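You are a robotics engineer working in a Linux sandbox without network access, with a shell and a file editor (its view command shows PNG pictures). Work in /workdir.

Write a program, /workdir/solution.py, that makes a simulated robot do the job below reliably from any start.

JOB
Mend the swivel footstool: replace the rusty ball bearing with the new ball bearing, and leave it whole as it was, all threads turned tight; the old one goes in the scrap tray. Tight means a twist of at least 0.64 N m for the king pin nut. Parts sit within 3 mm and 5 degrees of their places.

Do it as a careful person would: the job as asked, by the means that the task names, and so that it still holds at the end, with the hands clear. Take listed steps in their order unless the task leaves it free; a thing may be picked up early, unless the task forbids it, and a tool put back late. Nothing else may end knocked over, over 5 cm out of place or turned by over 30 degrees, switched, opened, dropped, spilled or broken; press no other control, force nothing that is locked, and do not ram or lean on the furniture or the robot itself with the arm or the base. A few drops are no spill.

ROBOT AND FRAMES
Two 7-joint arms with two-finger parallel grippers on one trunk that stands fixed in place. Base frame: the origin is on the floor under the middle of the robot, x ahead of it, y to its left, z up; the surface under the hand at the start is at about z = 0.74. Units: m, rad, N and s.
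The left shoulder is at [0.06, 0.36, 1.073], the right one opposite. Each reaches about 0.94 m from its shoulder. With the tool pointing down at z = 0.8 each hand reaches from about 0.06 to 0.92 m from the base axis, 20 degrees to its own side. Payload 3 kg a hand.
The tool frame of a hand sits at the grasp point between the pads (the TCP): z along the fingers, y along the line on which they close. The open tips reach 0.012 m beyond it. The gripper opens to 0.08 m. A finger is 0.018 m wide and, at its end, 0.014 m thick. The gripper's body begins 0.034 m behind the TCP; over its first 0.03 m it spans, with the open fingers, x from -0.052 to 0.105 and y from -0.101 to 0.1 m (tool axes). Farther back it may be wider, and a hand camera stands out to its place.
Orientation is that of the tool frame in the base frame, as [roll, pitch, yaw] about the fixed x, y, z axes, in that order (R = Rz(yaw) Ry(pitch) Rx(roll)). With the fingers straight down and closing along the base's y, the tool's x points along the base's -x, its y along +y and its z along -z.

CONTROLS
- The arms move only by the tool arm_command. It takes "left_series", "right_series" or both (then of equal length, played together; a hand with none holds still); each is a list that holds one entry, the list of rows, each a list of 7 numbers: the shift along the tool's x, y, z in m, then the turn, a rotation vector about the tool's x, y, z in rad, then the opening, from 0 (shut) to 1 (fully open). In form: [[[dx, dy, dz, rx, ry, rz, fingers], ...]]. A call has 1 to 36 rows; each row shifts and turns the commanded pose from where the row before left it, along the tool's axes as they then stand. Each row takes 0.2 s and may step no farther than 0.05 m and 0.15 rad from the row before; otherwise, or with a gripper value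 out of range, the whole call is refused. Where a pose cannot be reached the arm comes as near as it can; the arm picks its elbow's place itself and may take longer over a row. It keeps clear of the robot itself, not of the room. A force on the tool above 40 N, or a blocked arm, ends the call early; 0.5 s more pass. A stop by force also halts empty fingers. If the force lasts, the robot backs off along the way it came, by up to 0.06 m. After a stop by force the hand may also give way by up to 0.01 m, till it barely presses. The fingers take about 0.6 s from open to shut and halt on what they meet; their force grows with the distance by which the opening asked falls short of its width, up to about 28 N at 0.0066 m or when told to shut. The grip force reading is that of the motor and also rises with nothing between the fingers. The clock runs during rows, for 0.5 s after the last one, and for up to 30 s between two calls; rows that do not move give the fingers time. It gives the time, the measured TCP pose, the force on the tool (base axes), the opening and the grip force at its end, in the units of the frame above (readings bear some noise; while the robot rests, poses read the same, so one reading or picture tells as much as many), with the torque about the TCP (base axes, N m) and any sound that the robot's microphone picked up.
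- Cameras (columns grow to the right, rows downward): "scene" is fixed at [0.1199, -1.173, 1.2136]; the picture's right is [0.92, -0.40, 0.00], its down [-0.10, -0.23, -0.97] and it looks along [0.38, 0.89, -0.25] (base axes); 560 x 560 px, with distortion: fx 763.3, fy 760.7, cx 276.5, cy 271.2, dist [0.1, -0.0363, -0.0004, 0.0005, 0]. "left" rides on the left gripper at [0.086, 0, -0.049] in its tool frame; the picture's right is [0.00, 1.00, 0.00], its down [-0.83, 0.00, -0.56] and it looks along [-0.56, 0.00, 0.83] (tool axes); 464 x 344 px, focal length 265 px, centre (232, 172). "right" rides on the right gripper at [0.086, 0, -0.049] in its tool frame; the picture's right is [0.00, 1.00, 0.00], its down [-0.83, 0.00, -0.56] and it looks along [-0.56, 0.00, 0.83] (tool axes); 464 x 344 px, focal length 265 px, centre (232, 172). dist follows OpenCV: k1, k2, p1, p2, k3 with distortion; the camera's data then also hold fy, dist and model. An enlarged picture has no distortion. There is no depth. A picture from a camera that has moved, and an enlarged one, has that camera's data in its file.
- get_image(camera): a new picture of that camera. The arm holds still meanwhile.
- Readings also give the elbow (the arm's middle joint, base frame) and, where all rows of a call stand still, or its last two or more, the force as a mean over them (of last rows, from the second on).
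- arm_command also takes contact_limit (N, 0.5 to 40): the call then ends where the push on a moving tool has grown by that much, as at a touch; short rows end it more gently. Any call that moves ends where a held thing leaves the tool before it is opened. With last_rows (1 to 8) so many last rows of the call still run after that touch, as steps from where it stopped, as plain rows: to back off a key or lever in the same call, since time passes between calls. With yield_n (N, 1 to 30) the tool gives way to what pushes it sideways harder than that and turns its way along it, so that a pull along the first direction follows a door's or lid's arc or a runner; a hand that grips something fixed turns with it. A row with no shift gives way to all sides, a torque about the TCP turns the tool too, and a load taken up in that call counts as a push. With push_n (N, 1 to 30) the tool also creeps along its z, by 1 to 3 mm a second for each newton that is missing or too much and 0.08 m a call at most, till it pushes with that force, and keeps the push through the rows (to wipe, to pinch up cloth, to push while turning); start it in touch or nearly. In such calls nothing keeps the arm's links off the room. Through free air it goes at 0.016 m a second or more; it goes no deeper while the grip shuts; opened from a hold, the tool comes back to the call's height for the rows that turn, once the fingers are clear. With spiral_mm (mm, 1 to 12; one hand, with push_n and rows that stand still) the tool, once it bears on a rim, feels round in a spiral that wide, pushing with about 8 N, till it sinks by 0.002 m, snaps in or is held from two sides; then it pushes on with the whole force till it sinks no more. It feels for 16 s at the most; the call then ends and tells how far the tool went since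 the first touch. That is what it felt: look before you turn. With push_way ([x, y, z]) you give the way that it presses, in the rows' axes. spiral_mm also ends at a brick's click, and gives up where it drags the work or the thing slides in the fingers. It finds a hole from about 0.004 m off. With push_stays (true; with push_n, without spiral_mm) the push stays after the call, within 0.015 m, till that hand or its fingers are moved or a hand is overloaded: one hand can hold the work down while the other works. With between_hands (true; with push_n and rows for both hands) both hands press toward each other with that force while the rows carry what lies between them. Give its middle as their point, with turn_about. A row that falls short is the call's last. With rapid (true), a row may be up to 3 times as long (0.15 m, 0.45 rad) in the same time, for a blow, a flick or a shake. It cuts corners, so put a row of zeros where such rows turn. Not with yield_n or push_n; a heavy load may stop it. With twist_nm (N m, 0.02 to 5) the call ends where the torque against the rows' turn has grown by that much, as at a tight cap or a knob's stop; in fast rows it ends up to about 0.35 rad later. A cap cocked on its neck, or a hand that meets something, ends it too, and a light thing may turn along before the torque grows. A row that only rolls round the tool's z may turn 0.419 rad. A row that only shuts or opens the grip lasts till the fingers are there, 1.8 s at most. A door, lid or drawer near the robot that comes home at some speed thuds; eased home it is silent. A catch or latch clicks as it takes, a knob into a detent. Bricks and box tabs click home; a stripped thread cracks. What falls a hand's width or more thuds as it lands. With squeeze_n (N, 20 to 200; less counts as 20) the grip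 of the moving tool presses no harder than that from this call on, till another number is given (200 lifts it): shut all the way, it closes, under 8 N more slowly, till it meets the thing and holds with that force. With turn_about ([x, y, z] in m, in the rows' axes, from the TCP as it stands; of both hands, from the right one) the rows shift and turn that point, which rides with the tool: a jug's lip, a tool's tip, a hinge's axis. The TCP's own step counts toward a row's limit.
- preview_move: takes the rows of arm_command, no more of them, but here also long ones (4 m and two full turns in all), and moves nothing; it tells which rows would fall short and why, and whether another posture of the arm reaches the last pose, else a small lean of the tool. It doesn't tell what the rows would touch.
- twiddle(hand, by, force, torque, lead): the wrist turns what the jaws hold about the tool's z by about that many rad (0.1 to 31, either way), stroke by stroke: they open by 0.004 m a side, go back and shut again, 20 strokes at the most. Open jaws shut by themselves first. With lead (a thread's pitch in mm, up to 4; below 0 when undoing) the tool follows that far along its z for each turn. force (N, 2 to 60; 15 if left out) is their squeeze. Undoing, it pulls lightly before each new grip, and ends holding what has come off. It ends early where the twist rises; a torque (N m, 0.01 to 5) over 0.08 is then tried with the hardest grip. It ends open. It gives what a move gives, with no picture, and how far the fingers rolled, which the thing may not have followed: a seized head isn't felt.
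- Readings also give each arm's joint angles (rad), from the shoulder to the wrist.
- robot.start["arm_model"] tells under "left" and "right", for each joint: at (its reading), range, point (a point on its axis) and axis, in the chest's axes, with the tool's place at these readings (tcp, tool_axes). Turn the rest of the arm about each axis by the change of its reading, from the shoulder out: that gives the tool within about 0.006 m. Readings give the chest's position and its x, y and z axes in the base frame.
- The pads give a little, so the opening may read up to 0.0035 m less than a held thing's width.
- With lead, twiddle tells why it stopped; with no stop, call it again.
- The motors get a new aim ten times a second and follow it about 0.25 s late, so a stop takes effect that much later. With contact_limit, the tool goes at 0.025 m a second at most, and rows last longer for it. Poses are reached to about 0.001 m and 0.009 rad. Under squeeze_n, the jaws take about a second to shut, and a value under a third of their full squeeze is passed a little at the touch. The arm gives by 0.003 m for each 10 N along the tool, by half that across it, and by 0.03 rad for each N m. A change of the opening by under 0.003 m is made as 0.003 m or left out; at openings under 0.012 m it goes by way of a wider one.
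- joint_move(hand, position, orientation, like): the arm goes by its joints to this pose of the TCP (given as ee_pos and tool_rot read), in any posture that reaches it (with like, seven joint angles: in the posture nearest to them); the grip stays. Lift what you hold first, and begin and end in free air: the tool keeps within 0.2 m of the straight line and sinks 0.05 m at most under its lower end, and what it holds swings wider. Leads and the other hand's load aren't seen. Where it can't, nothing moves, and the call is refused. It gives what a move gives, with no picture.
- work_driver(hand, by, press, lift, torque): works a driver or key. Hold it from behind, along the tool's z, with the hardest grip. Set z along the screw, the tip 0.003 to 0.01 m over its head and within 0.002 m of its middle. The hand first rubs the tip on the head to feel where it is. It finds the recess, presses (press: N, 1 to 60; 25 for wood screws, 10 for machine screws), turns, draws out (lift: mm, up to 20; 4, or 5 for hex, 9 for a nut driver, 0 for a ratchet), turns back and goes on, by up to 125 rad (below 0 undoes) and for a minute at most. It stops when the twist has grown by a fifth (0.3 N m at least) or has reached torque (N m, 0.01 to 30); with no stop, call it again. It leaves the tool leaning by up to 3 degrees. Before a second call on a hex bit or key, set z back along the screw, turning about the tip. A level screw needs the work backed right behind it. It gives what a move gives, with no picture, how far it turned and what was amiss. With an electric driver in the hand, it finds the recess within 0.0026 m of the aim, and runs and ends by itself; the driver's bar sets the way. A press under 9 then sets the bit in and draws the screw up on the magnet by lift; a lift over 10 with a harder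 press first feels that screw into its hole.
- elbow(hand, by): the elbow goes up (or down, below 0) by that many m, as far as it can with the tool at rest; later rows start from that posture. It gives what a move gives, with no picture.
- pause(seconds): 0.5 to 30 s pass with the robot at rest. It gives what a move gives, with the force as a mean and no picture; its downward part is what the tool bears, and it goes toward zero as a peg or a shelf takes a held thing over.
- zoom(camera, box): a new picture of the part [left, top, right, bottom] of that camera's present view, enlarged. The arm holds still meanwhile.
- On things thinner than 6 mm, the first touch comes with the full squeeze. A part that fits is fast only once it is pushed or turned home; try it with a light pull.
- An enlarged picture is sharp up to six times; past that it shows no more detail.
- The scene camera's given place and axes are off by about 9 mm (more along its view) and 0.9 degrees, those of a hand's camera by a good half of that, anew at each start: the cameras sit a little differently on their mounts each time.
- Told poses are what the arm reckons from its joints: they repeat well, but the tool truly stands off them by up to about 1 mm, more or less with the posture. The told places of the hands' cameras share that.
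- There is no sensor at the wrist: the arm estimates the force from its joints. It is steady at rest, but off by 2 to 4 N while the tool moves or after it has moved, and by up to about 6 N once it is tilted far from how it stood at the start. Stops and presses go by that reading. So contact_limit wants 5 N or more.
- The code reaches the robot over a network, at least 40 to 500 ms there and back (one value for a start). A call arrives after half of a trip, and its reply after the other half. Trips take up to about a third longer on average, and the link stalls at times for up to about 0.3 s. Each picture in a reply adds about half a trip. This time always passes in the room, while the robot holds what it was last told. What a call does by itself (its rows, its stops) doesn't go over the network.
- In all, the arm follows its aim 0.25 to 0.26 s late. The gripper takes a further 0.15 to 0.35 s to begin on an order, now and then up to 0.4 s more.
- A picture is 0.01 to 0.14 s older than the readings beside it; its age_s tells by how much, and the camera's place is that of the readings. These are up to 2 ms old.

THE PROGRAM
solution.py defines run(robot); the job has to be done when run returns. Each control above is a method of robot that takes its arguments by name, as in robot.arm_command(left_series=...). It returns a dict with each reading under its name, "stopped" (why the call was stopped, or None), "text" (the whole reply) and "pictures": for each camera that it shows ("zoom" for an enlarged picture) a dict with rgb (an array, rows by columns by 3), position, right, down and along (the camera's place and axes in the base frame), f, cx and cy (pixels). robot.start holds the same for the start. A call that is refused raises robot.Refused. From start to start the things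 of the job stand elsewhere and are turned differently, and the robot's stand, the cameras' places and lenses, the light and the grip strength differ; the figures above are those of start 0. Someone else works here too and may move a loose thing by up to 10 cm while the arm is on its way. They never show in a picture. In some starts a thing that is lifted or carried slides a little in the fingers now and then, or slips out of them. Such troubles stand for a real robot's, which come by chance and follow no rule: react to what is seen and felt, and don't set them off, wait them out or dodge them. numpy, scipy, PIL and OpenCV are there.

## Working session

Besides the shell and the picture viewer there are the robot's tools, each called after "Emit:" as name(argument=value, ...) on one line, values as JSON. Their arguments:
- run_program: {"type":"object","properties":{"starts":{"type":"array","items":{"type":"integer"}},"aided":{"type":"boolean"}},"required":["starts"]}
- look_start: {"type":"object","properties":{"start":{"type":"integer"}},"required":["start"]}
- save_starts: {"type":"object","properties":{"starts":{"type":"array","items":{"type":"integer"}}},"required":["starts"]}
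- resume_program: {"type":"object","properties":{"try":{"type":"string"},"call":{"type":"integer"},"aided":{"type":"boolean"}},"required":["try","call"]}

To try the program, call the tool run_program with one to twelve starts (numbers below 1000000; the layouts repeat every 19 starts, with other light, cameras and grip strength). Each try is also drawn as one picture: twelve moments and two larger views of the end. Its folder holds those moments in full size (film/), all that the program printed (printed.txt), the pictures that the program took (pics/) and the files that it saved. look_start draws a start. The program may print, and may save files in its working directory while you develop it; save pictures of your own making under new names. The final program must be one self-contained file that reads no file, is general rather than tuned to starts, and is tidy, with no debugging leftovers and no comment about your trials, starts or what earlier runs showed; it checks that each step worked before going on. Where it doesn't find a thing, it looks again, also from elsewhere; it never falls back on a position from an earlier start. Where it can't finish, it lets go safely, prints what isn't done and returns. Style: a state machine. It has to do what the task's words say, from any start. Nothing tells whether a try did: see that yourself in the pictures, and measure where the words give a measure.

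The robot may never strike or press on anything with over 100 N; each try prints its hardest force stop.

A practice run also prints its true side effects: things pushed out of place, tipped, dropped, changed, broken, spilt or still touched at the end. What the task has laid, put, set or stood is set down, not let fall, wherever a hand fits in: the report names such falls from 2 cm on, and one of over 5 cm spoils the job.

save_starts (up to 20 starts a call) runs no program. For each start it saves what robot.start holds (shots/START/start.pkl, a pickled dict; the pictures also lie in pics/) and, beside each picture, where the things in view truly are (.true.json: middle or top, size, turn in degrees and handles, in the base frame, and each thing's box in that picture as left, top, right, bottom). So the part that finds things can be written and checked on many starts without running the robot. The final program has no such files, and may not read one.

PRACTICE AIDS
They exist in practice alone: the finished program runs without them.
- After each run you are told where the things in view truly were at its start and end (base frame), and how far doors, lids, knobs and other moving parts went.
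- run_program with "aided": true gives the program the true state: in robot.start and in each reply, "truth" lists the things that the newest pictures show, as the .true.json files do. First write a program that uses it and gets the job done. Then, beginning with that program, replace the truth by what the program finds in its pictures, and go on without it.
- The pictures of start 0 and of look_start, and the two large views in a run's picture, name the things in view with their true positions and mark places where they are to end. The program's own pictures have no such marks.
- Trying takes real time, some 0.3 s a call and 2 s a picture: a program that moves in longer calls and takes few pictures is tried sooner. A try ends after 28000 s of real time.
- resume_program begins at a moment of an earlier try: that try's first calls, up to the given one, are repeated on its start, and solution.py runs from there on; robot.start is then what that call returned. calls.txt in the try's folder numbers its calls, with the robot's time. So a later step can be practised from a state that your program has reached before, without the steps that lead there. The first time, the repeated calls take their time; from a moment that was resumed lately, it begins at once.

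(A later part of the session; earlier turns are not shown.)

```bash
cd /workdir; for d in $(ls -d runs/* | tail -3); do echo == $d; egrep "SETB|STUCK|END|Error|STOP|SHORT" $d/log.txt | cut -c1-200; tail -1 $d/calls.txt; done
```

```text
== runs/028_start14
 456.8 p61 left STOP it has come off its thread and is still held (681.0 159.2 900.1|106.4° t0.2) [-1.2 -0.9 -0.4]
 665.8 p83 left STOP stopped in row 3 (left hand): it sank and bears again, or is held from two sides; the commanded pose is now the measured one (679.8 161.5 870.2|-18.5° t0.3) [-0.5 -0.2 -0.1]
 708.7 p89 left STOP stopped in row 9 (left hand): the force on the tool passed its limit at 40 N (the readings are from after the stop); the commanded pose is now the mea (399.1 394.4 752.1|5.6° t0.0
 886.6 p96 left STOP the twist at the wrist rose to the torque asked for (677.9 162.6 889.4|-95.5° t0.7) [ 1.  -0.6  1.5]
1070.5 p116 END real 1811
566 1070.5 s arm_command
== runs/028_start3
  98.7 p24 left STOP stopped in row 11 (left hand): the held thing left the tool; the commanded pose is now the measured one (605.6 282.6 941.3|-40.3° t0.1) [-0.5 -0.3 -1. ]
  98.7 p24 SETBACK the seat slipped out of the fingers
 293.1 p48 SETBACK the spanner finds no rest there
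 533.1 p55 left STOP it has come off its thread and is still held (601.4 289.8 901.5|133.7° t0.3) [-1.5  1.1  0.1]
 538.2 p55 SHORT left (400.0 185.0 935.0|-27.2° t0.0) (576.5 277.9 935.0|158.1° t0.6) [1.482, 1.721, -1.785, 2.185, 1.583, 1.836, 2.075] 1, -0.756, -0.124, 2.772, -0.096, 1.129, -0.209]
 538.2 p55 SETBACK the left arm fell short of its way
 539.3 p55 SHORT left (400.0 185.0 935.0|-27.2° t0.0) (575.3 279.2 934.7|158.1° t0.6) [1.484, 1.721, -1.784, 2.189, 1.581, 1.834, 2.073] nt angles: [-0.161, -0.756, -0.124, 2.772, -0.096, 1.129, -0.20
 539.3 p55 SETBACK the left arm fell short of its way
 540.5 p55 SHORT left (400.0 185.0 935.0|-27.2° t0.0) (574.5 279.9 934.6|158.1° t0.6) [1.485, 1.721, -1.784, 2.192, 1.58, 1.834, 2.072] nt angles: [-0.161, -0.756, -0.124, 2.772, -0.096, 1.129, -0.209
 540.5 p55 SETBACK the left arm fell short of its way
 541.6 p55 SHORT left (400.0 185.0 935.0|-27.2° t0.0) (573.6 280.8 934.5|158.1° t0.6) [1.487, 1.721, -1.784, 2.196, 1.58, 1.834, 2.068] nt angles: [-0.161, -0.756, -0.124, 2.772, -0.096, 1.129, -0.209
 541.6 p55 SETBACK the left arm fell short of its way
 542.7 p55 SHORT left (400.0 185.0 935.0|-27.2° t0.0) (573.3 281.9 935.5|158.7° t0.6) [1.485, 1.719, -1.785, 2.196, 1.576, 1.834, 2.075] nt angles: [-0.161, -0.756, -0.124, 2.772, -0.096, 1.129, -0.20
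 542.7 p55 SETBACK the left arm fell short of its way
 543.9 p55 SHORT left (400.0 185.0 935.0|-27.2° t0.0) (571.7 282.2 935.5|158.6° t1.0) [1.487, 1.716, -1.784, 2.204, 1.58, 1.836, 2.07] nt angles: [-0.161, -0.756, -0.124, 2.772, -0.096, 1.129, -0.209]
 543.9 p55 SETBACK the left arm fell short of its way
 545.0 p55 SHORT left (400.0 185.0 935.0|-27.2° t0.0) (570.7 283.3 935.6|158.6° t1.0) [1.489, 1.716, -1.784, 2.208, 1.578, 1.834, 2.068] nt angles: [-0.161, -0.756, -0.124, 2.772, -0.096, 1.129, -0.20
 545.0 p55 SETBACK the left arm fell short of its way
 546.1 p55 SHORT left (400.0 185.0 935.0|-27.2° t0.0) (570.6 284.1 935.4|159.1° t1.0) [1.487, 1.714, -1.784, 2.208, 1.578, 1.834, 2.075] nt angles: [-0.161, -0.756, -0.124, 2.772, -0.096, 1.129, -0.20
 546.1 p55 SETBACK the left arm fell short of its way
 547.3 p55 SHORT left (400.0 185.0 935.0|-27.2° t0.0) (569.4 285.0 935.4|159.1° t1.0) [1.489, 1.714, -1.784, 2.213, 1.576, 1.834, 2.072] nt angles: [-0.161, -0.756, -0.124, 2.772, -0.096, 1.129, -0.20
 547.3 p55 SETBACK the left arm fell short of its way
 548.4 p55 SHORT left (400.0 185.0 935.0|-27.2° t0.0) (568.4 285.8 935.3|159.1° t1.0) [1.491, 1.714, -1.784, 2.217, 1.576, 1.833, 2.07] nt angles: [-0.161, -0.756, -0.124, 2.772, -0.096, 1.129, -0.209
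 548.4 p55 SETBACK the left arm fell short of its way
 549.9 p55 SHORT left (400.0 185.0 935.0|-27.2° t0.0) (567.7 286.2 935.4|159.6° t1.5) [1.489, 1.717, -1.785, 2.22, 1.583, 1.843, 2.075] nt angles: [-0.161, -0.756, -0.124, 2.772, -0.096, 1.129, -0.209
 549.9 p55 SETBACK the left arm fell short of its way
 549.9 p55 STUCK the left arm fell short of its way
 551.0 p55 SHORT left (400.0 185.0 935.0|-27.2° t0.0) (566.7 286.9 936.3|159.4° t1.3) [1.491, 1.717, -1.787, 2.224, 1.58, 1.843, 2.07] nt angles: [-0.161, -0.756, -0.124, 2.772, -0.096, 1.129, -0.209]
 554.3 p55 SHORT left (360.0 450.0 1060.0|0.0° t0.0) (564.3 289.8 1059.3|161.5° t1.4) [1.326, 1.721, -2.091, 2.091, 1.459, 2.11, 2.068] : [-0.161, -0.756, -0.124, 2.772, -0.096, 1.129, -0.209]
 554.3 p55 END real 872
235 554.3 s arm_command
== runs/028_start5
 267.1 p52 left STOP stopped in row 7 (left hand): the held thing left the tool; the commanded pose is now the measured one (760.4 377.8 918.6|93.0° t1.0) [-0.5 -0.2  0.5]
 267.1 p52 SETBACK the spanner slipped out of the fingers
 416.0 p137 STUCK the spanner is nowhere to be seen
 424.7 p137 END real 564
313 424.7 s arm_command
```

```bash
cd /workdir; wc -l src/*.py; cat src/p0_head.py src/p1*.py
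```

```text
   77 src/p0_head.py
  128 src/p1_shapes.py
  202 src/p2_vision.py
  145 src/p3_arm.py
   56 src/p4_table.py
  393 src/p5_bench.py
  615 src/p6_job.py
 1616 total
"""Mend the swivel footstool: swap its rusty ball bearing for the new one.

The left hand does the work on the stool. The right hand steadies the stool
against the spanner and carries what lies out of the left hand's reach. Things
are found by matching their outlines in the pictures of the hand cameras.

Poses are 4x4 matrices. A thing's frame lies in the middle of its top face. A
hand's frame lies at its TCP, z toward the wrist and x away from its camera.
"""
import math
from collections import namedtuple
from math import pi, radians

import cv2
import numpy as np
from scipy.ndimage import gaussian_filter1d
from scipy.spatial.transform import Rotation


# ---------------------------------------------------------------- poses

def pose(x=0.0, y=0.0, z=0.0, yaw=0.0, pitch=0.0):
    matrix = np.eye(4)
    matrix[:3, :3] = Rotation.from_euler("ZY", [yaw, pitch]).as_matrix()
    matrix[:3, 3] = x, y, z
    return matrix


def from_twist(twist):
    """The pose of a shift followed by a rotation vector."""
    matrix = np.eye(4)
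    matrix[:3, :3] = Rotation.from_rotvec(twist[3:]).as_matrix()
    matrix[:3, 3] = twist[:3]
    return matrix


def to_twist(matrix):
    return np.r_[matrix[:3, 3], Rotation.from_matrix(matrix[:3, :3]).as_rotvec()]


def inverse(matrix):
    return np.linalg.inv(matrix)


def transform(matrix, points):
    return np.asarray(points, float) @ matrix[:3, :3].T + matrix[:3, 3]


def raised(matrix, height):
    return pose(z=height) @ matrix


def yaw_of(matrix):
    return math.atan2(matrix[1, 0] - matrix[0, 1], matrix[0, 0] + matrix[1, 1])


def tilt_of(matrix):
    return math.acos(np.clip(matrix[2, 2], -1.0, 1.0))


def level(matrix):
    return pose(*matrix[:3, 3], yaw_of(matrix))


def wrap(angle, period=2 * pi):
    return (angle + period / 2) % period - period / 2


def distance(a, b):
    """The horizontal distance between two poses."""
    return float(np.linalg.norm(a[:2, 3] - b[:2, 3]))


def bearing_to(origin, point):
    return math.atan2(point[1] - origin[1], point[0] - origin[0])


# ---------------------------------------------------------------- shapes

Outline = namedtuple("Outline", "points tangents walls slack")
FINGER_SECTIONS = ([(-0.001, -0.013), (0.015, -0.013), (0.017, 0.012), (-0.001, 0.012)],
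                   [(-0.001, 0.012), (0.017, 0.008), (0.045, 0.035), (0.0, 0.035)])


def line(start, end, count, z=0.0):
    start, end = np.array([*start, z]), np.array([*end, z])
    points = start + np.linspace(0.08, 0.92, count)[:, None] * (end - start)
    return points, np.tile((end - start) / np.linalg.norm(end - start), (count, 1)), np.zeros((count, 3))


def arc(radius, count, centre=(0, 0), degrees=(0, 360), z=0.0):
    angles = np.radians(np.interp(np.arange(count) + 0.5, [0, count], degrees))
    cos, sin, zero = np.cos(angles), np.sin(angles), np.zeros(count)
    points = np.stack([centre[0] + radius * cos, centre[1] + radius * sin, zero + z], 1)
    return points, np.stack([-sin, cos, zero], 1), np.zeros((count, 3))


def lower_edge(curve, depth):
    """The foot of the wall under a curve that runs anticlockwise round a thing."""
    points, tangents, _ = curve
    return points - [0, 0, depth], tangents, np.cross(tangents, [0, 0, 1])


def moved(curves, matrix):
    turn = matrix[:3, :3].T
    return [(transform(matrix, points), tangents @ turn, walls @ turn) for points, tangents, walls in curves]


def repeated(curves, times):
    return [curve for k in range(times) for curve in moved(curves, pose(yaw=2 * pi * k / times))]


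def outline(curves, slack=0.3):
    """Joins curves drawn in millimetres; slack is how far the true edges may stray from them."""
    points, tangents, walls = (np.vstack(column) for column in zip(*curves))
    return Outline(points / 1000, tangents, walls, slack / 1000)


def slot(y):
    return [line((-33, y - 14), (27.7, y - 14), 14), line((-33, y + 14), (27.7, y + 14), 14),
            line((-40, y - 7), (-40, y + 7), 5),
            arc(7, 3, (-33, y + 7), (90, 180)), arc(7, 3, (-33, y - 7), (180, 270)),
            arc(12.3, 5, (27.7, y + 1.7), (0, 90)), arc(12.3, 5, (27.7, y - 1.7), (270, 360))]


SLOTS = outline(slot(29) + slot(-29))
SEAT = outline(slot(29) + slot(-29) + [arc(115, 110, z=-2)], slack=2.0)
NUT_FLAT = line((8.63, -5), (8.63, 5), 8)
NUT = outline(repeated([NUT_FLAT, lower_edge(NUT_FLAT, 8.15)], 6) + [arc(5.33, 24)], slack=0.2)
PIN = outline([arc(4, 28), lower_edge(arc(5, 28), 2.2), lower_edge(arc(5, 28), 8)], slack=0.2)
FEET = outline(repeated([line((70, -13), (140, -13), 10), line((140, -13), (140, 13), 4),
                         line((140, 13), (70, 13), 10)], 4), slack=1.5)
JAW_TURN = radians(16)
JAW_CURVES = moved([line((-5, 8.9), (13.7, 8.9), 14), line((-5, -8.9), (13.7, -8.9), 14),
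                    line((-9.3, 1.5), (-5, 8.9), 5), line((-9.3, -1.5), (-5, -8.9), 5),
                    arc(19.3, 14, (-1.85, 0), (50, 125)), arc(19.3, 14, (-1.85, 0), (205, 310))], pose(yaw=JAW_TURN))
JAW = outline(JAW_CURVES, slack=0.4)
SHANK = [line((x0, side * w0 - 2.3), (x1, side * w1 - 2.3), count, z=-2) for side in (-1, 1)
         for x0, w0, x1, w1, count in ((-165, 7.6, -100, 8.2, 16), (-100, 8.2, -45, 9.2, 14), (-45, 9.2, -22, 11.8, 5))]
SPANNER = outline(JAW_CURVES + SHANK + [arc(14, 22, (-185, -2.3), z=4), arc(9.8, 16, (-185, -2.3), z=4)], slack=1.0)
TRAY_SIDES = [line((-60, -50), (60, -50), 16), line((60, -50), (60, 50), 14)]
TRAY = outline(repeated(TRAY_SIDES + [lower_edge(side, 25) for side in TRAY_SIDES]
                        + [line((-57, -47), (57, -47), 16), line((57, -47), (57, 47), 14)], 2), slack=1.0)


def disc(radius, bore, thickness):
    rim = arc(radius, 56)
    return outline([rim, lower_edge(rim, thickness), arc(bore, 28)])


BEARING = disc(25, 6.5, 7.5)
RING = disc(28, 6.5, 9)
CROSS_EDGES = [line((12, -12), (90, -12), 16), line((90, -12), (90, 12), 5), line((90, 12), (12, 12), 16)]
CROSS = outline(repeated(CROSS_EDGES + [lower_edge(edge, 8) for edge in CROSS_EDGES] + [arc(4.5, 12, (75, 0))], 4)
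                + [arc(6.6, 16)], slack=0.4)


def carried(shape, matrix):
    """An outline as it lies in another frame."""
    return Outline(*moved([shape[:3]], matrix)[0], shape.slack)


def surroundings(shape, place, margin):
    """Points that frame an outline, with a margin all round."""
    points = transform(place, shape.points)
    return np.vstack([points + [dx, dy, 0] for dx in (-margin, margin) for dy in (-margin, margin)])


class Thing:
    """A thing of the job: its shape, how it is held, and where it is thought to be.

    height:    of its top face over the table it lies on
    cell:      the grid on which its outline is matched from close by
    period:    the turn after which it looks the same, 0 if it is round
    footprint: discs (x, radius) that cover it and the open fingers round it
    grips:     poses of the hand in its frame; width is what the fingers then span
    standoff:  how far over a grip the hand must be to see all of it
    seated:    the height of its top face over the king pin's top, on the stool
    """

    def __init__(self, name, shape, height, cell, period, footprint, grips=(), width=0.0, standoff=0.06,
                 seated=None, detail=None):
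        self.name, self.shape, self.height, self.cell, self.period = name, shape, height, cell, period
        self.footprint, self.grips, self.width, self.standoff = footprint, grips, width, standoff
        self.seated, self.detail = seated, detail or shape
        self.place = self.last_seen = self.home = None
        self.on_stool = False

    def turns(self, cell, span=None):
        """Turns close enough together for matching on this grid, over the span or all round."""
        if not self.period:
            return [0.0]
        points, tangents = self.shape.points - self.shape.points.mean(0), self.shape.tangents
        step = 1.6 * cell / np.abs((points * tangents).sum(1)).max()
        if span is None:
            return list(np.arange(0, self.period, step))
        count = math.ceil(span / step)
        return list(np.arange(-count, count + 1) * step)

    def alike(self, place):
        """The poses in which the thing lies just as it does in this one."""
        step = {0: pi / 12, pi / 3: pi / 3}.get(self.period, 2 * pi)
        return [place @ pose(yaw=k * step) for k in range(round(2 * pi / step))]
```

```bash
cd /workdir; cat src/p2*.py src/p3*.py
```

```text
# ---------------------------------------------------------------- vision

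def camera_pose(picture):
    axes = np.stack([picture["right"], picture["down"], picture["along"]], 1)
    left, _, right = np.linalg.svd(axes)
    matrix = np.eye(4)
    matrix[:3, :3] = left @ right
    matrix[:3, 3] = picture["position"]
    return matrix


class Camera:
    """A hand camera: its told place on the hand and the correction found for it."""

    def __init__(self, picture, hand):
        self.on_hand = inverse(hand) @ camera_pose(picture)
        self.mount = self.expected_mount = np.zeros(6)
        self.mount_spread = np.array([0.004] * 3 + [0.008] * 3)
        self.calibrated = False
        self.focal = picture["f"]
        self.centre = np.array([picture["cx"], picture["cy"]])
        self.size = np.array(picture["rgb"].shape[1::-1])

    def zoom_box(self, hand, points):
        """The part of the view that shows these points, or None for all of it."""
        local = transform(inverse(hand @ self.on_hand @ from_twist(self.mount)), points)
        pixels = self.centre + self.focal * local[:, :2] / np.maximum(local[:, 2:], 0.01)
        low, high = np.clip([pixels.min(0), pixels.max(0)], 0, self.size)
        share = max(((high - low) / self.size).max(), 1 / 6)
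        if share > 0.85:
            return None
        extent = np.ceil(self.size * share)
        corner = np.clip(np.round((low + high - extent) / 2), 0, self.size - extent)
        return [int(value) for value in (*corner, *(corner + extent))]


class View:
    """One picture of a hand camera."""

    def __init__(self, picture, camera, opening):
        self.image = np.asarray(picture["rgb"], np.float32)
        self.camera = camera
        self.told = camera_pose(picture)
        self.hand = self.told @ inverse(camera.on_hand)
        self.focal = picture["f"]
        self.centre = np.array([picture["cx"], picture["cy"]])
        self.open_sight = np.ones(self.image.shape[:2], np.uint8)
        self.open_sight[[0, -1]] = self.open_sight[:, [0, -1]] = 0
        for side in (-1, 1):
            for section in FINGER_SECTIONS:
                corners = [(x, side * (opening / 2 + y), z) for y, z in section for x in (-0.011, 0.011)]
                pixels = self.project(transform(self.hand, corners))
                cv2.fillConvexPoly(self.open_sight, cv2.convexHull(pixels.astype(np.int32)), 0)

    def pose(self, mount=None):
        return self.told @ from_twist(self.camera.mount if mount is None else mount)

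    def project(self, points, mount=None):
        local = transform(inverse(self.pose(mount)), points)
        return self.centre + self.focal * local[..., :2] / np.maximum(local[..., 2:], 1e-3)

    def pixel_size(self, point):
        return np.linalg.norm(point - self.pose()[:3, 3], axis=-1) / self.focal

    def in_sight(self, pixels):
        height, width = self.open_sight.shape
        column = np.clip(pixels[..., 0], 0, width - 1).astype(int)
        row = np.clip(pixels[..., 1], 0, height - 1).astype(int)
        return self.open_sight[row, column] > 0

    def sample(self, pixels, image=None):
        """The colours at an array of pixels of any shape."""
        flat = np.clip(pixels.reshape(len(pixels), -1, 2) - 0.5, -5, 5000).astype(np.float32)
        colours = cv2.remap(self.image if image is None else image, flat[..., 0], flat[..., 1],
                            cv2.INTER_LINEAR, borderMode=cv2.BORDER_REPLICATE)
        return colours.reshape(*pixels.shape[:-1], 3)

    def smoothed(self, point, cell):
        return cv2.GaussianBlur(self.image, (0, 0), max(0.5, 0.45 * cell / self.pixel_size(point)))

    def facing(self, outline, place):
        """The points and tangents of an outline that are not hidden by its own walls."""
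        eye = transform(inverse(place), self.pose()[:3, 3])
        rays = eye - outline.points
        shown = (rays * outline.walls).sum(1) >= 0.1 * np.linalg.norm(rays, axis=1) * outline.walls.any(1)
        return outline.points[shown], outline.tangents[shown]


def edge_field(image):
    """Edge direction (as a doubled angle) weighted by a strength that saturates at 1."""
    image = cv2.GaussianBlur(image, (0, 0), 0.7)
    gx = cv2.Sobel(image, cv2.CV_32F, 1, 0, scale=1 / 8)
    gy = cv2.Sobel(image, cv2.CV_32F, 0, 1, scale=1 / 8)
    xx, yy, xy = (cv2.transform(product, np.full((1, 3), 1 / 3)) for product in (gx * gx, gy * gy, gx * gy))
    strength = np.sqrt(xx + yy) + 1e-3
    return np.dstack([xx - yy, 2 * xy]) / (strength * (strength + 4.0))[..., None]


def match(view, outline, guesses, reach, cell):
    """Slides the outline round each guess, in its own plane; gives (score, pose), best first."""
    image = view.smoothed(guesses[0][:3, 3], cell)
    steps = int(reach / cell)
    found = []
    for guess in guesses:
        points, tangents = view.facing(outline, guess)
        eye = transform(inverse(guess), view.pose()[:3, 3])
        if eye[2] - max(0.0, points[:, 2].max()) < 0.012:
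            continue
        flat = eye[:2] + (points[:, :2] - eye[:2]) * eye[2] / (eye[2] - points[:, 2:])
        cells = np.round(flat / cell).astype(int)
        low, high = cells.min(0) - 2, cells.max(0) + 3
        template = np.zeros((*(high - low)[::-1], 2), np.float32)
        doubled = 2 * np.arctan2(tangents[:, 1], tangents[:, 0])
        np.add.at(template, tuple((cells - low).T[::-1]), -np.stack([np.cos(doubled), np.sin(doubled)], 1))
        x, y = np.meshgrid(*(np.arange(a - steps, b + steps) * cell for a, b in zip(low, high)))
        pixels = view.project(transform(guess, np.dstack([x, y, 0 * x])))
        field = edge_field(view.sample(pixels, image)) * view.in_sight(pixels)[..., None]
        scores = cv2.matchTemplate(field, template, cv2.TM_CCORR) / len(points)
        for _ in range(1 if steps < 30 else 3):
            _, score, _, (column, row) = cv2.minMaxLoc(scores)
            found.append((score, guess @ pose((column - steps) * cell, (row - steps) * cell)))
            cv2.circle(scores, (column, row), 8, -1.0, -1)
    return sorted(found, key=lambda item: -item[0])


Edges = namedtuple("Edges", "view points pixels normals noise quality")


def find_edges(view, outline, place, reach):
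    """The edge nearest to each point of the outline, sought across it as far as reach."""
    points, tangents = view.facing(outline, place)
    pixels = view.project(transform(place, points))
    seen = view.in_sight(pixels)
    points, tangents, pixels = points[seen], tangents[seen], pixels[seen]
    if len(points) < 8:
        return Edges(view, points, pixels, pixels, np.ones(len(points)), 0.0)
    along = view.project(transform(place, points + 1e-4 * tangents)) - pixels
    along /= np.linalg.norm(along, axis=1, keepdims=True)
    normals = along[:, ::-1] * [1, -1]
    size = view.pixel_size(transform(place, points))
    reach = max(2.0, reach / np.median(size))
    offsets = np.arange(-reach - 3, reach + 3.01, 0.5)
    strip = view.sample(pixels[:, None, None] + offsets[:, None, None] * normals[:, None, None]
                        + np.array([-2.0, 0.0, 2.0])[:, None] * along[:, None, None])
    slope = np.linalg.norm(gaussian_filter1d(strip.mean(2), 1.6, axis=1, order=1), axis=2) * 2 / math.sqrt(3)
    peaks = (slope >= np.roll(slope, 1, 1)) & (slope >= np.roll(slope, -1, 1)) & (np.abs(offsets) <= reach)
    worth = peaks * slope / (slope + 10.0) * np.exp(-0.5 * (offsets / (0.7 * reach)) ** 2)
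    index, best = np.arange(len(points)), np.clip(worth.argmax(1), 1, len(offsets) - 2)
    before, peak, after = (slope[index, best + step] for step in (-1, 0, 1))
    shift = offsets[best] + 0.25 * (before - after) / np.minimum(before - 2 * peak + after, -1e-6)
    sideways = np.linalg.norm(strip[index, best, 2] - strip[index, best, 0], axis=1) / 4 / math.sqrt(3)
    good = peaks[index, best] & (peak > 1.5) & (sideways < 0.5 * peak)
    close = np.abs(shift) < np.maximum(0.8, outline.slack / size)
    quality = (good * close * np.minimum(peak / 4, 1)).sum() / max(len(points), 0.5 * len(seen))
    return Edges(view, points[good], (pixels + shift[:, None] * normals)[good], normals[good],
                 np.hypot(0.3, 0.3 * outline.slack / size[good]), quality)


def solve(edge_sets, place, expected, spread, softness=1.0, camera=None):
    """The pose that lays the outline on its edges; with a camera, also that camera's mount."""
    state = to_twist(inverse(expected) @ place)
    prior, spread = np.zeros(6), np.asarray(spread, float)
    if camera:
        state, prior = np.r_[state, camera.mount], np.r_[prior, camera.expected_mount]
        spread = np.r_[spread, camera.mount_spread]

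    def misfit(values):
        trial, mount = expected @ from_twist(values[:6]), values[6:] if camera else None
        return np.concatenate([
            ((e.view.project(transform(trial, e.points), mount) - e.pixels) * e.normals).sum(1) / e.noise
            for e in edge_sets])

    for _ in range(4):
        errors = misfit(state)
        slopes = np.stack([(misfit(state + step) - errors) / 1e-6 for step in np.eye(len(state)) * 1e-6], 1)
        weighted = slopes.T * 0.25 / (1 + (errors / (1.5 * softness)) ** 2)
        state = state - np.linalg.solve(weighted @ slopes + np.diag(spread ** -2.0),
                                        weighted @ errors + (state - prior) * spread ** -2.0)
    if camera:
        camera.mount = state[6:]
    return expected @ from_twist(state[:6])


Sighting = namedtuple("Sighting", "place quality edges")


def refine(view, outline, place, cell, spread):
    """Fits the outline closely, from a pose that is right to about a cell."""
    expected = place
    for reach, softness in ((2.5, 4.0), (1.5, 2.0), (1.0, 1.0), (0.6, 1.0)):
        place = solve([find_edges(view, outline, place, reach * cell)], place, expected, spread, softness)
    edges = find_edges(view, outline, place, 0.6 * cell)
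    return Sighting(place, edges.quality, edges)


def locate(view, outline, guesses, reach, cell, spread, tries=4):
    """The best close fit of the outline round the guesses."""
    fits = [refine(view, outline, place, cell, spread)
            for _, place in match(view, outline, guesses, reach, cell)[:tries]]
    return max(fits, key=lambda fit: fit.quality, default=Sighting(guesses[0], 0.0, None))


# ---------------------------------------------------------------- arms

class Setback(Exception):
    """A step went wrong in a way that a fresh attempt may mend."""


class Lost(Setback):
    """The thing in hand has slipped out of the fingers."""


class Arm:
    """One arm with its gripper and camera."""

    TOOL_AXES = np.array([-1.0, 1.0, -1.0])
    WRIST_BEHIND, WRIST_ASIDE = 0.207, 0.088
    FULL_OPENING = 0.08

    def __init__(self, robot, side, team):
        start = robot.start
        model = start["arm_model"][side]
        self.robot, self.side, self.team = robot, side, team
        self.shoulder = start["chest position"] + np.array(model["point"][1]) @ np.array(start["chest axes"])
        self.roll_range = np.sort(np.array(model["range"][6]) * np.sign(model["axis"][6][2]))
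        self.read(start)
        self.aim = self.pose
        self.opening = self.FULL_OPENING
        self.camera = Camera(start["pictures"][side], self.pose)
        self.load = self.held = self.taken = None
        self.midline = 0.0
        team.append(self)

    def read(self, reply):
        side = self.side
        self.pose = pose(*reply[f"{side}_ee_pos"])
        self.pose[:3, :3] = Rotation.from_euler("xyz", reply[f"{side}_tool_rot"]).as_matrix() * self.TOOL_AXES
        self.force = np.array(reply[f"{side}_contact_force"])
        self.torque = np.array(reply[f"{side}_ft_torque"])
        self.width = reply[f"{side}_gripper_width"]
        self.squeeze = reply[f"{side}_grip_force"]

    def take_reply(self, reply):
        """Takes in the readings of both arms; a stop sets every aim to the measured pose."""
        DBG.reply = reply  #dbg
        for arm in self.team:
            arm.read(reply)
            if reply["stopped"]:
                arm.aim = arm.pose
        if reply["stopped"] and "as much as was asked" not in reply["stopped"]: log(self.side, "STOP", reply["stopped"][:150], fmt(self.pose), self.force)  #dbg
        if self.load and self.width < self.load.width - 0.008:
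            lost, self.load = self.load, None
            lost.place, lost.last_seen, lost.on_stool = None, self.pose, False
            self.aim = self.pose
            raise Lost(f"the {lost.name} slipped out of the fingers")
        return reply["stopped"]

    def roll(self, hand):
        """The wrist's last joint at this pose, as the hand's turn away from the arm's direction."""
        middle = self.roll_range.mean()
        return middle + wrap(yaw_of(hand) - bearing_to(self.shoulder, hand[:3, 3]) - middle)

    def stretch(self, hand):
        """How far the wrist is from the shoulder at this pose."""
        axis = hand[:3, 2]
        span = hand[:3, 3] + self.WRIST_BEHIND * axis - self.shoulder
        along = span @ axis
        return math.hypot(along, np.linalg.norm(span - along * axis) - self.WRIST_ASIDE)

    def reaches(self, hand, stretch=0.70, margin=0.12):
        low, high = self.roll_range
        return 0.27 < self.stretch(hand) < stretch and low + margin < self.roll(hand) < high - margin

    def gripping(self, place, grip):
        """The pose at which the fingers, whose middle lies a little off the TCP, close evenly."""
        return place @ grip @ pose(y=-self.midline)

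    def route(self, goal, step):
        """Poses on a straight way to the goal, turning the way that the wrist allows."""
        ends = []
        for hand in (self.aim, goal):
            yaw = bearing_to(self.shoulder, hand[:3, 3]) + self.roll(hand)
            ends.append(np.r_[hand[:3, 3], yaw, to_twist(pose(yaw=-yaw) @ hand)[3:]])
        change = ends[1] - ends[0]
        turn = abs(change[3]) + np.linalg.norm(change[4:])
        count = max(1, math.ceil(max(np.linalg.norm(change[:3]) / step, turn / 0.14)))
        stops = (ends[0] + change * k / count for k in range(1, count + 1))
        return [pose(*stop[:4]) @ from_twist(np.r_[0, 0, 0, stop[4:]]) for stop in stops]

    def play(self, poses, **options):
        """Runs through the poses; gives the reason if the robot stopped on the way."""
        poses = [*poses, poses[-1]]
        for first in range(0, len(poses), 36):
            rows = []
            for hand in poses[first:first + 36]:
                twist = to_twist(inverse(self.aim) @ hand) * np.tile(self.TOOL_AXES, 2)
                rows.append([*twist.tolist(), self.opening / self.FULL_OPENING])
                self.aim = hand
            stopped = self.take_reply(self.robot.arm_command(**{f"{self.side}_series": [rows]}, **options))
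            if stopped:
                return stopped
            miss = to_twist(inverse(self.aim) @ self.pose)
            if np.linalg.norm(miss[:3]) > 0.02 or np.linalg.norm(miss[3:]) > 0.1:
                log("SHORT", self.side, fmt(self.aim), fmt(self.pose), DBG.reply[self.side + "_joint angles"], DBG.reply["text"][-300:])  #dbg
                self.aim = self.pose
                raise Setback(f"the {self.side} arm fell short of its way")
        return None

    def go(self, goal, step=None):
        """Moves through free air."""
        stopped = self.play(self.route(goal, step or (0.03 if self.load else 0.045)))
        if stopped:
            raise Setback(f"the {self.side} arm was stopped: {stopped}")

    def settle(self, goal, within=0.0004):
        """Goes to the goal and works off the error that the arm is left with."""
        self.go(goal)
        for _ in range(5):
            miss = to_twist(inverse(self.pose) @ goal)
            if np.linalg.norm(miss[:3]) < within and np.linalg.norm(miss[3:]) < 0.01:
                break
            self.go(self.aim @ from_twist(0.8 * miss))

    def feel(self, shift, limit=6.0, step=0.002):
        """Shifts the hand slowly; tells whether it touched something on the way."""
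        return bool(self.play(self.route(pose(*shift) @ self.aim, step), contact_limit=limit))

    def feel_to(self, height, limit=6.0, step=0.002):
        return self.feel((0, 0, height - self.pose[2, 3]), limit, step)

    def set_fingers(self, opening):
        self.opening = float(np.clip(opening, 0.0, self.FULL_OPENING))
        self.play([self.aim] * 2)

    def look(self, points=None):
        """A picture of the hand camera, enlarged on the given points where that helps."""
        return self.look_into(None if points is None else self.camera.zoom_box(self.pose, points))

    def look_into(self, box):
        if box:
            reply = self.robot.zoom(camera=self.side, box=box)
        else:
            reply = self.robot.get_image(camera=self.side)
        DBG.picture(reply, self)  #dbg
        return View(reply["pictures"]["zoom" if box else self.side], self.camera, self.width)
```

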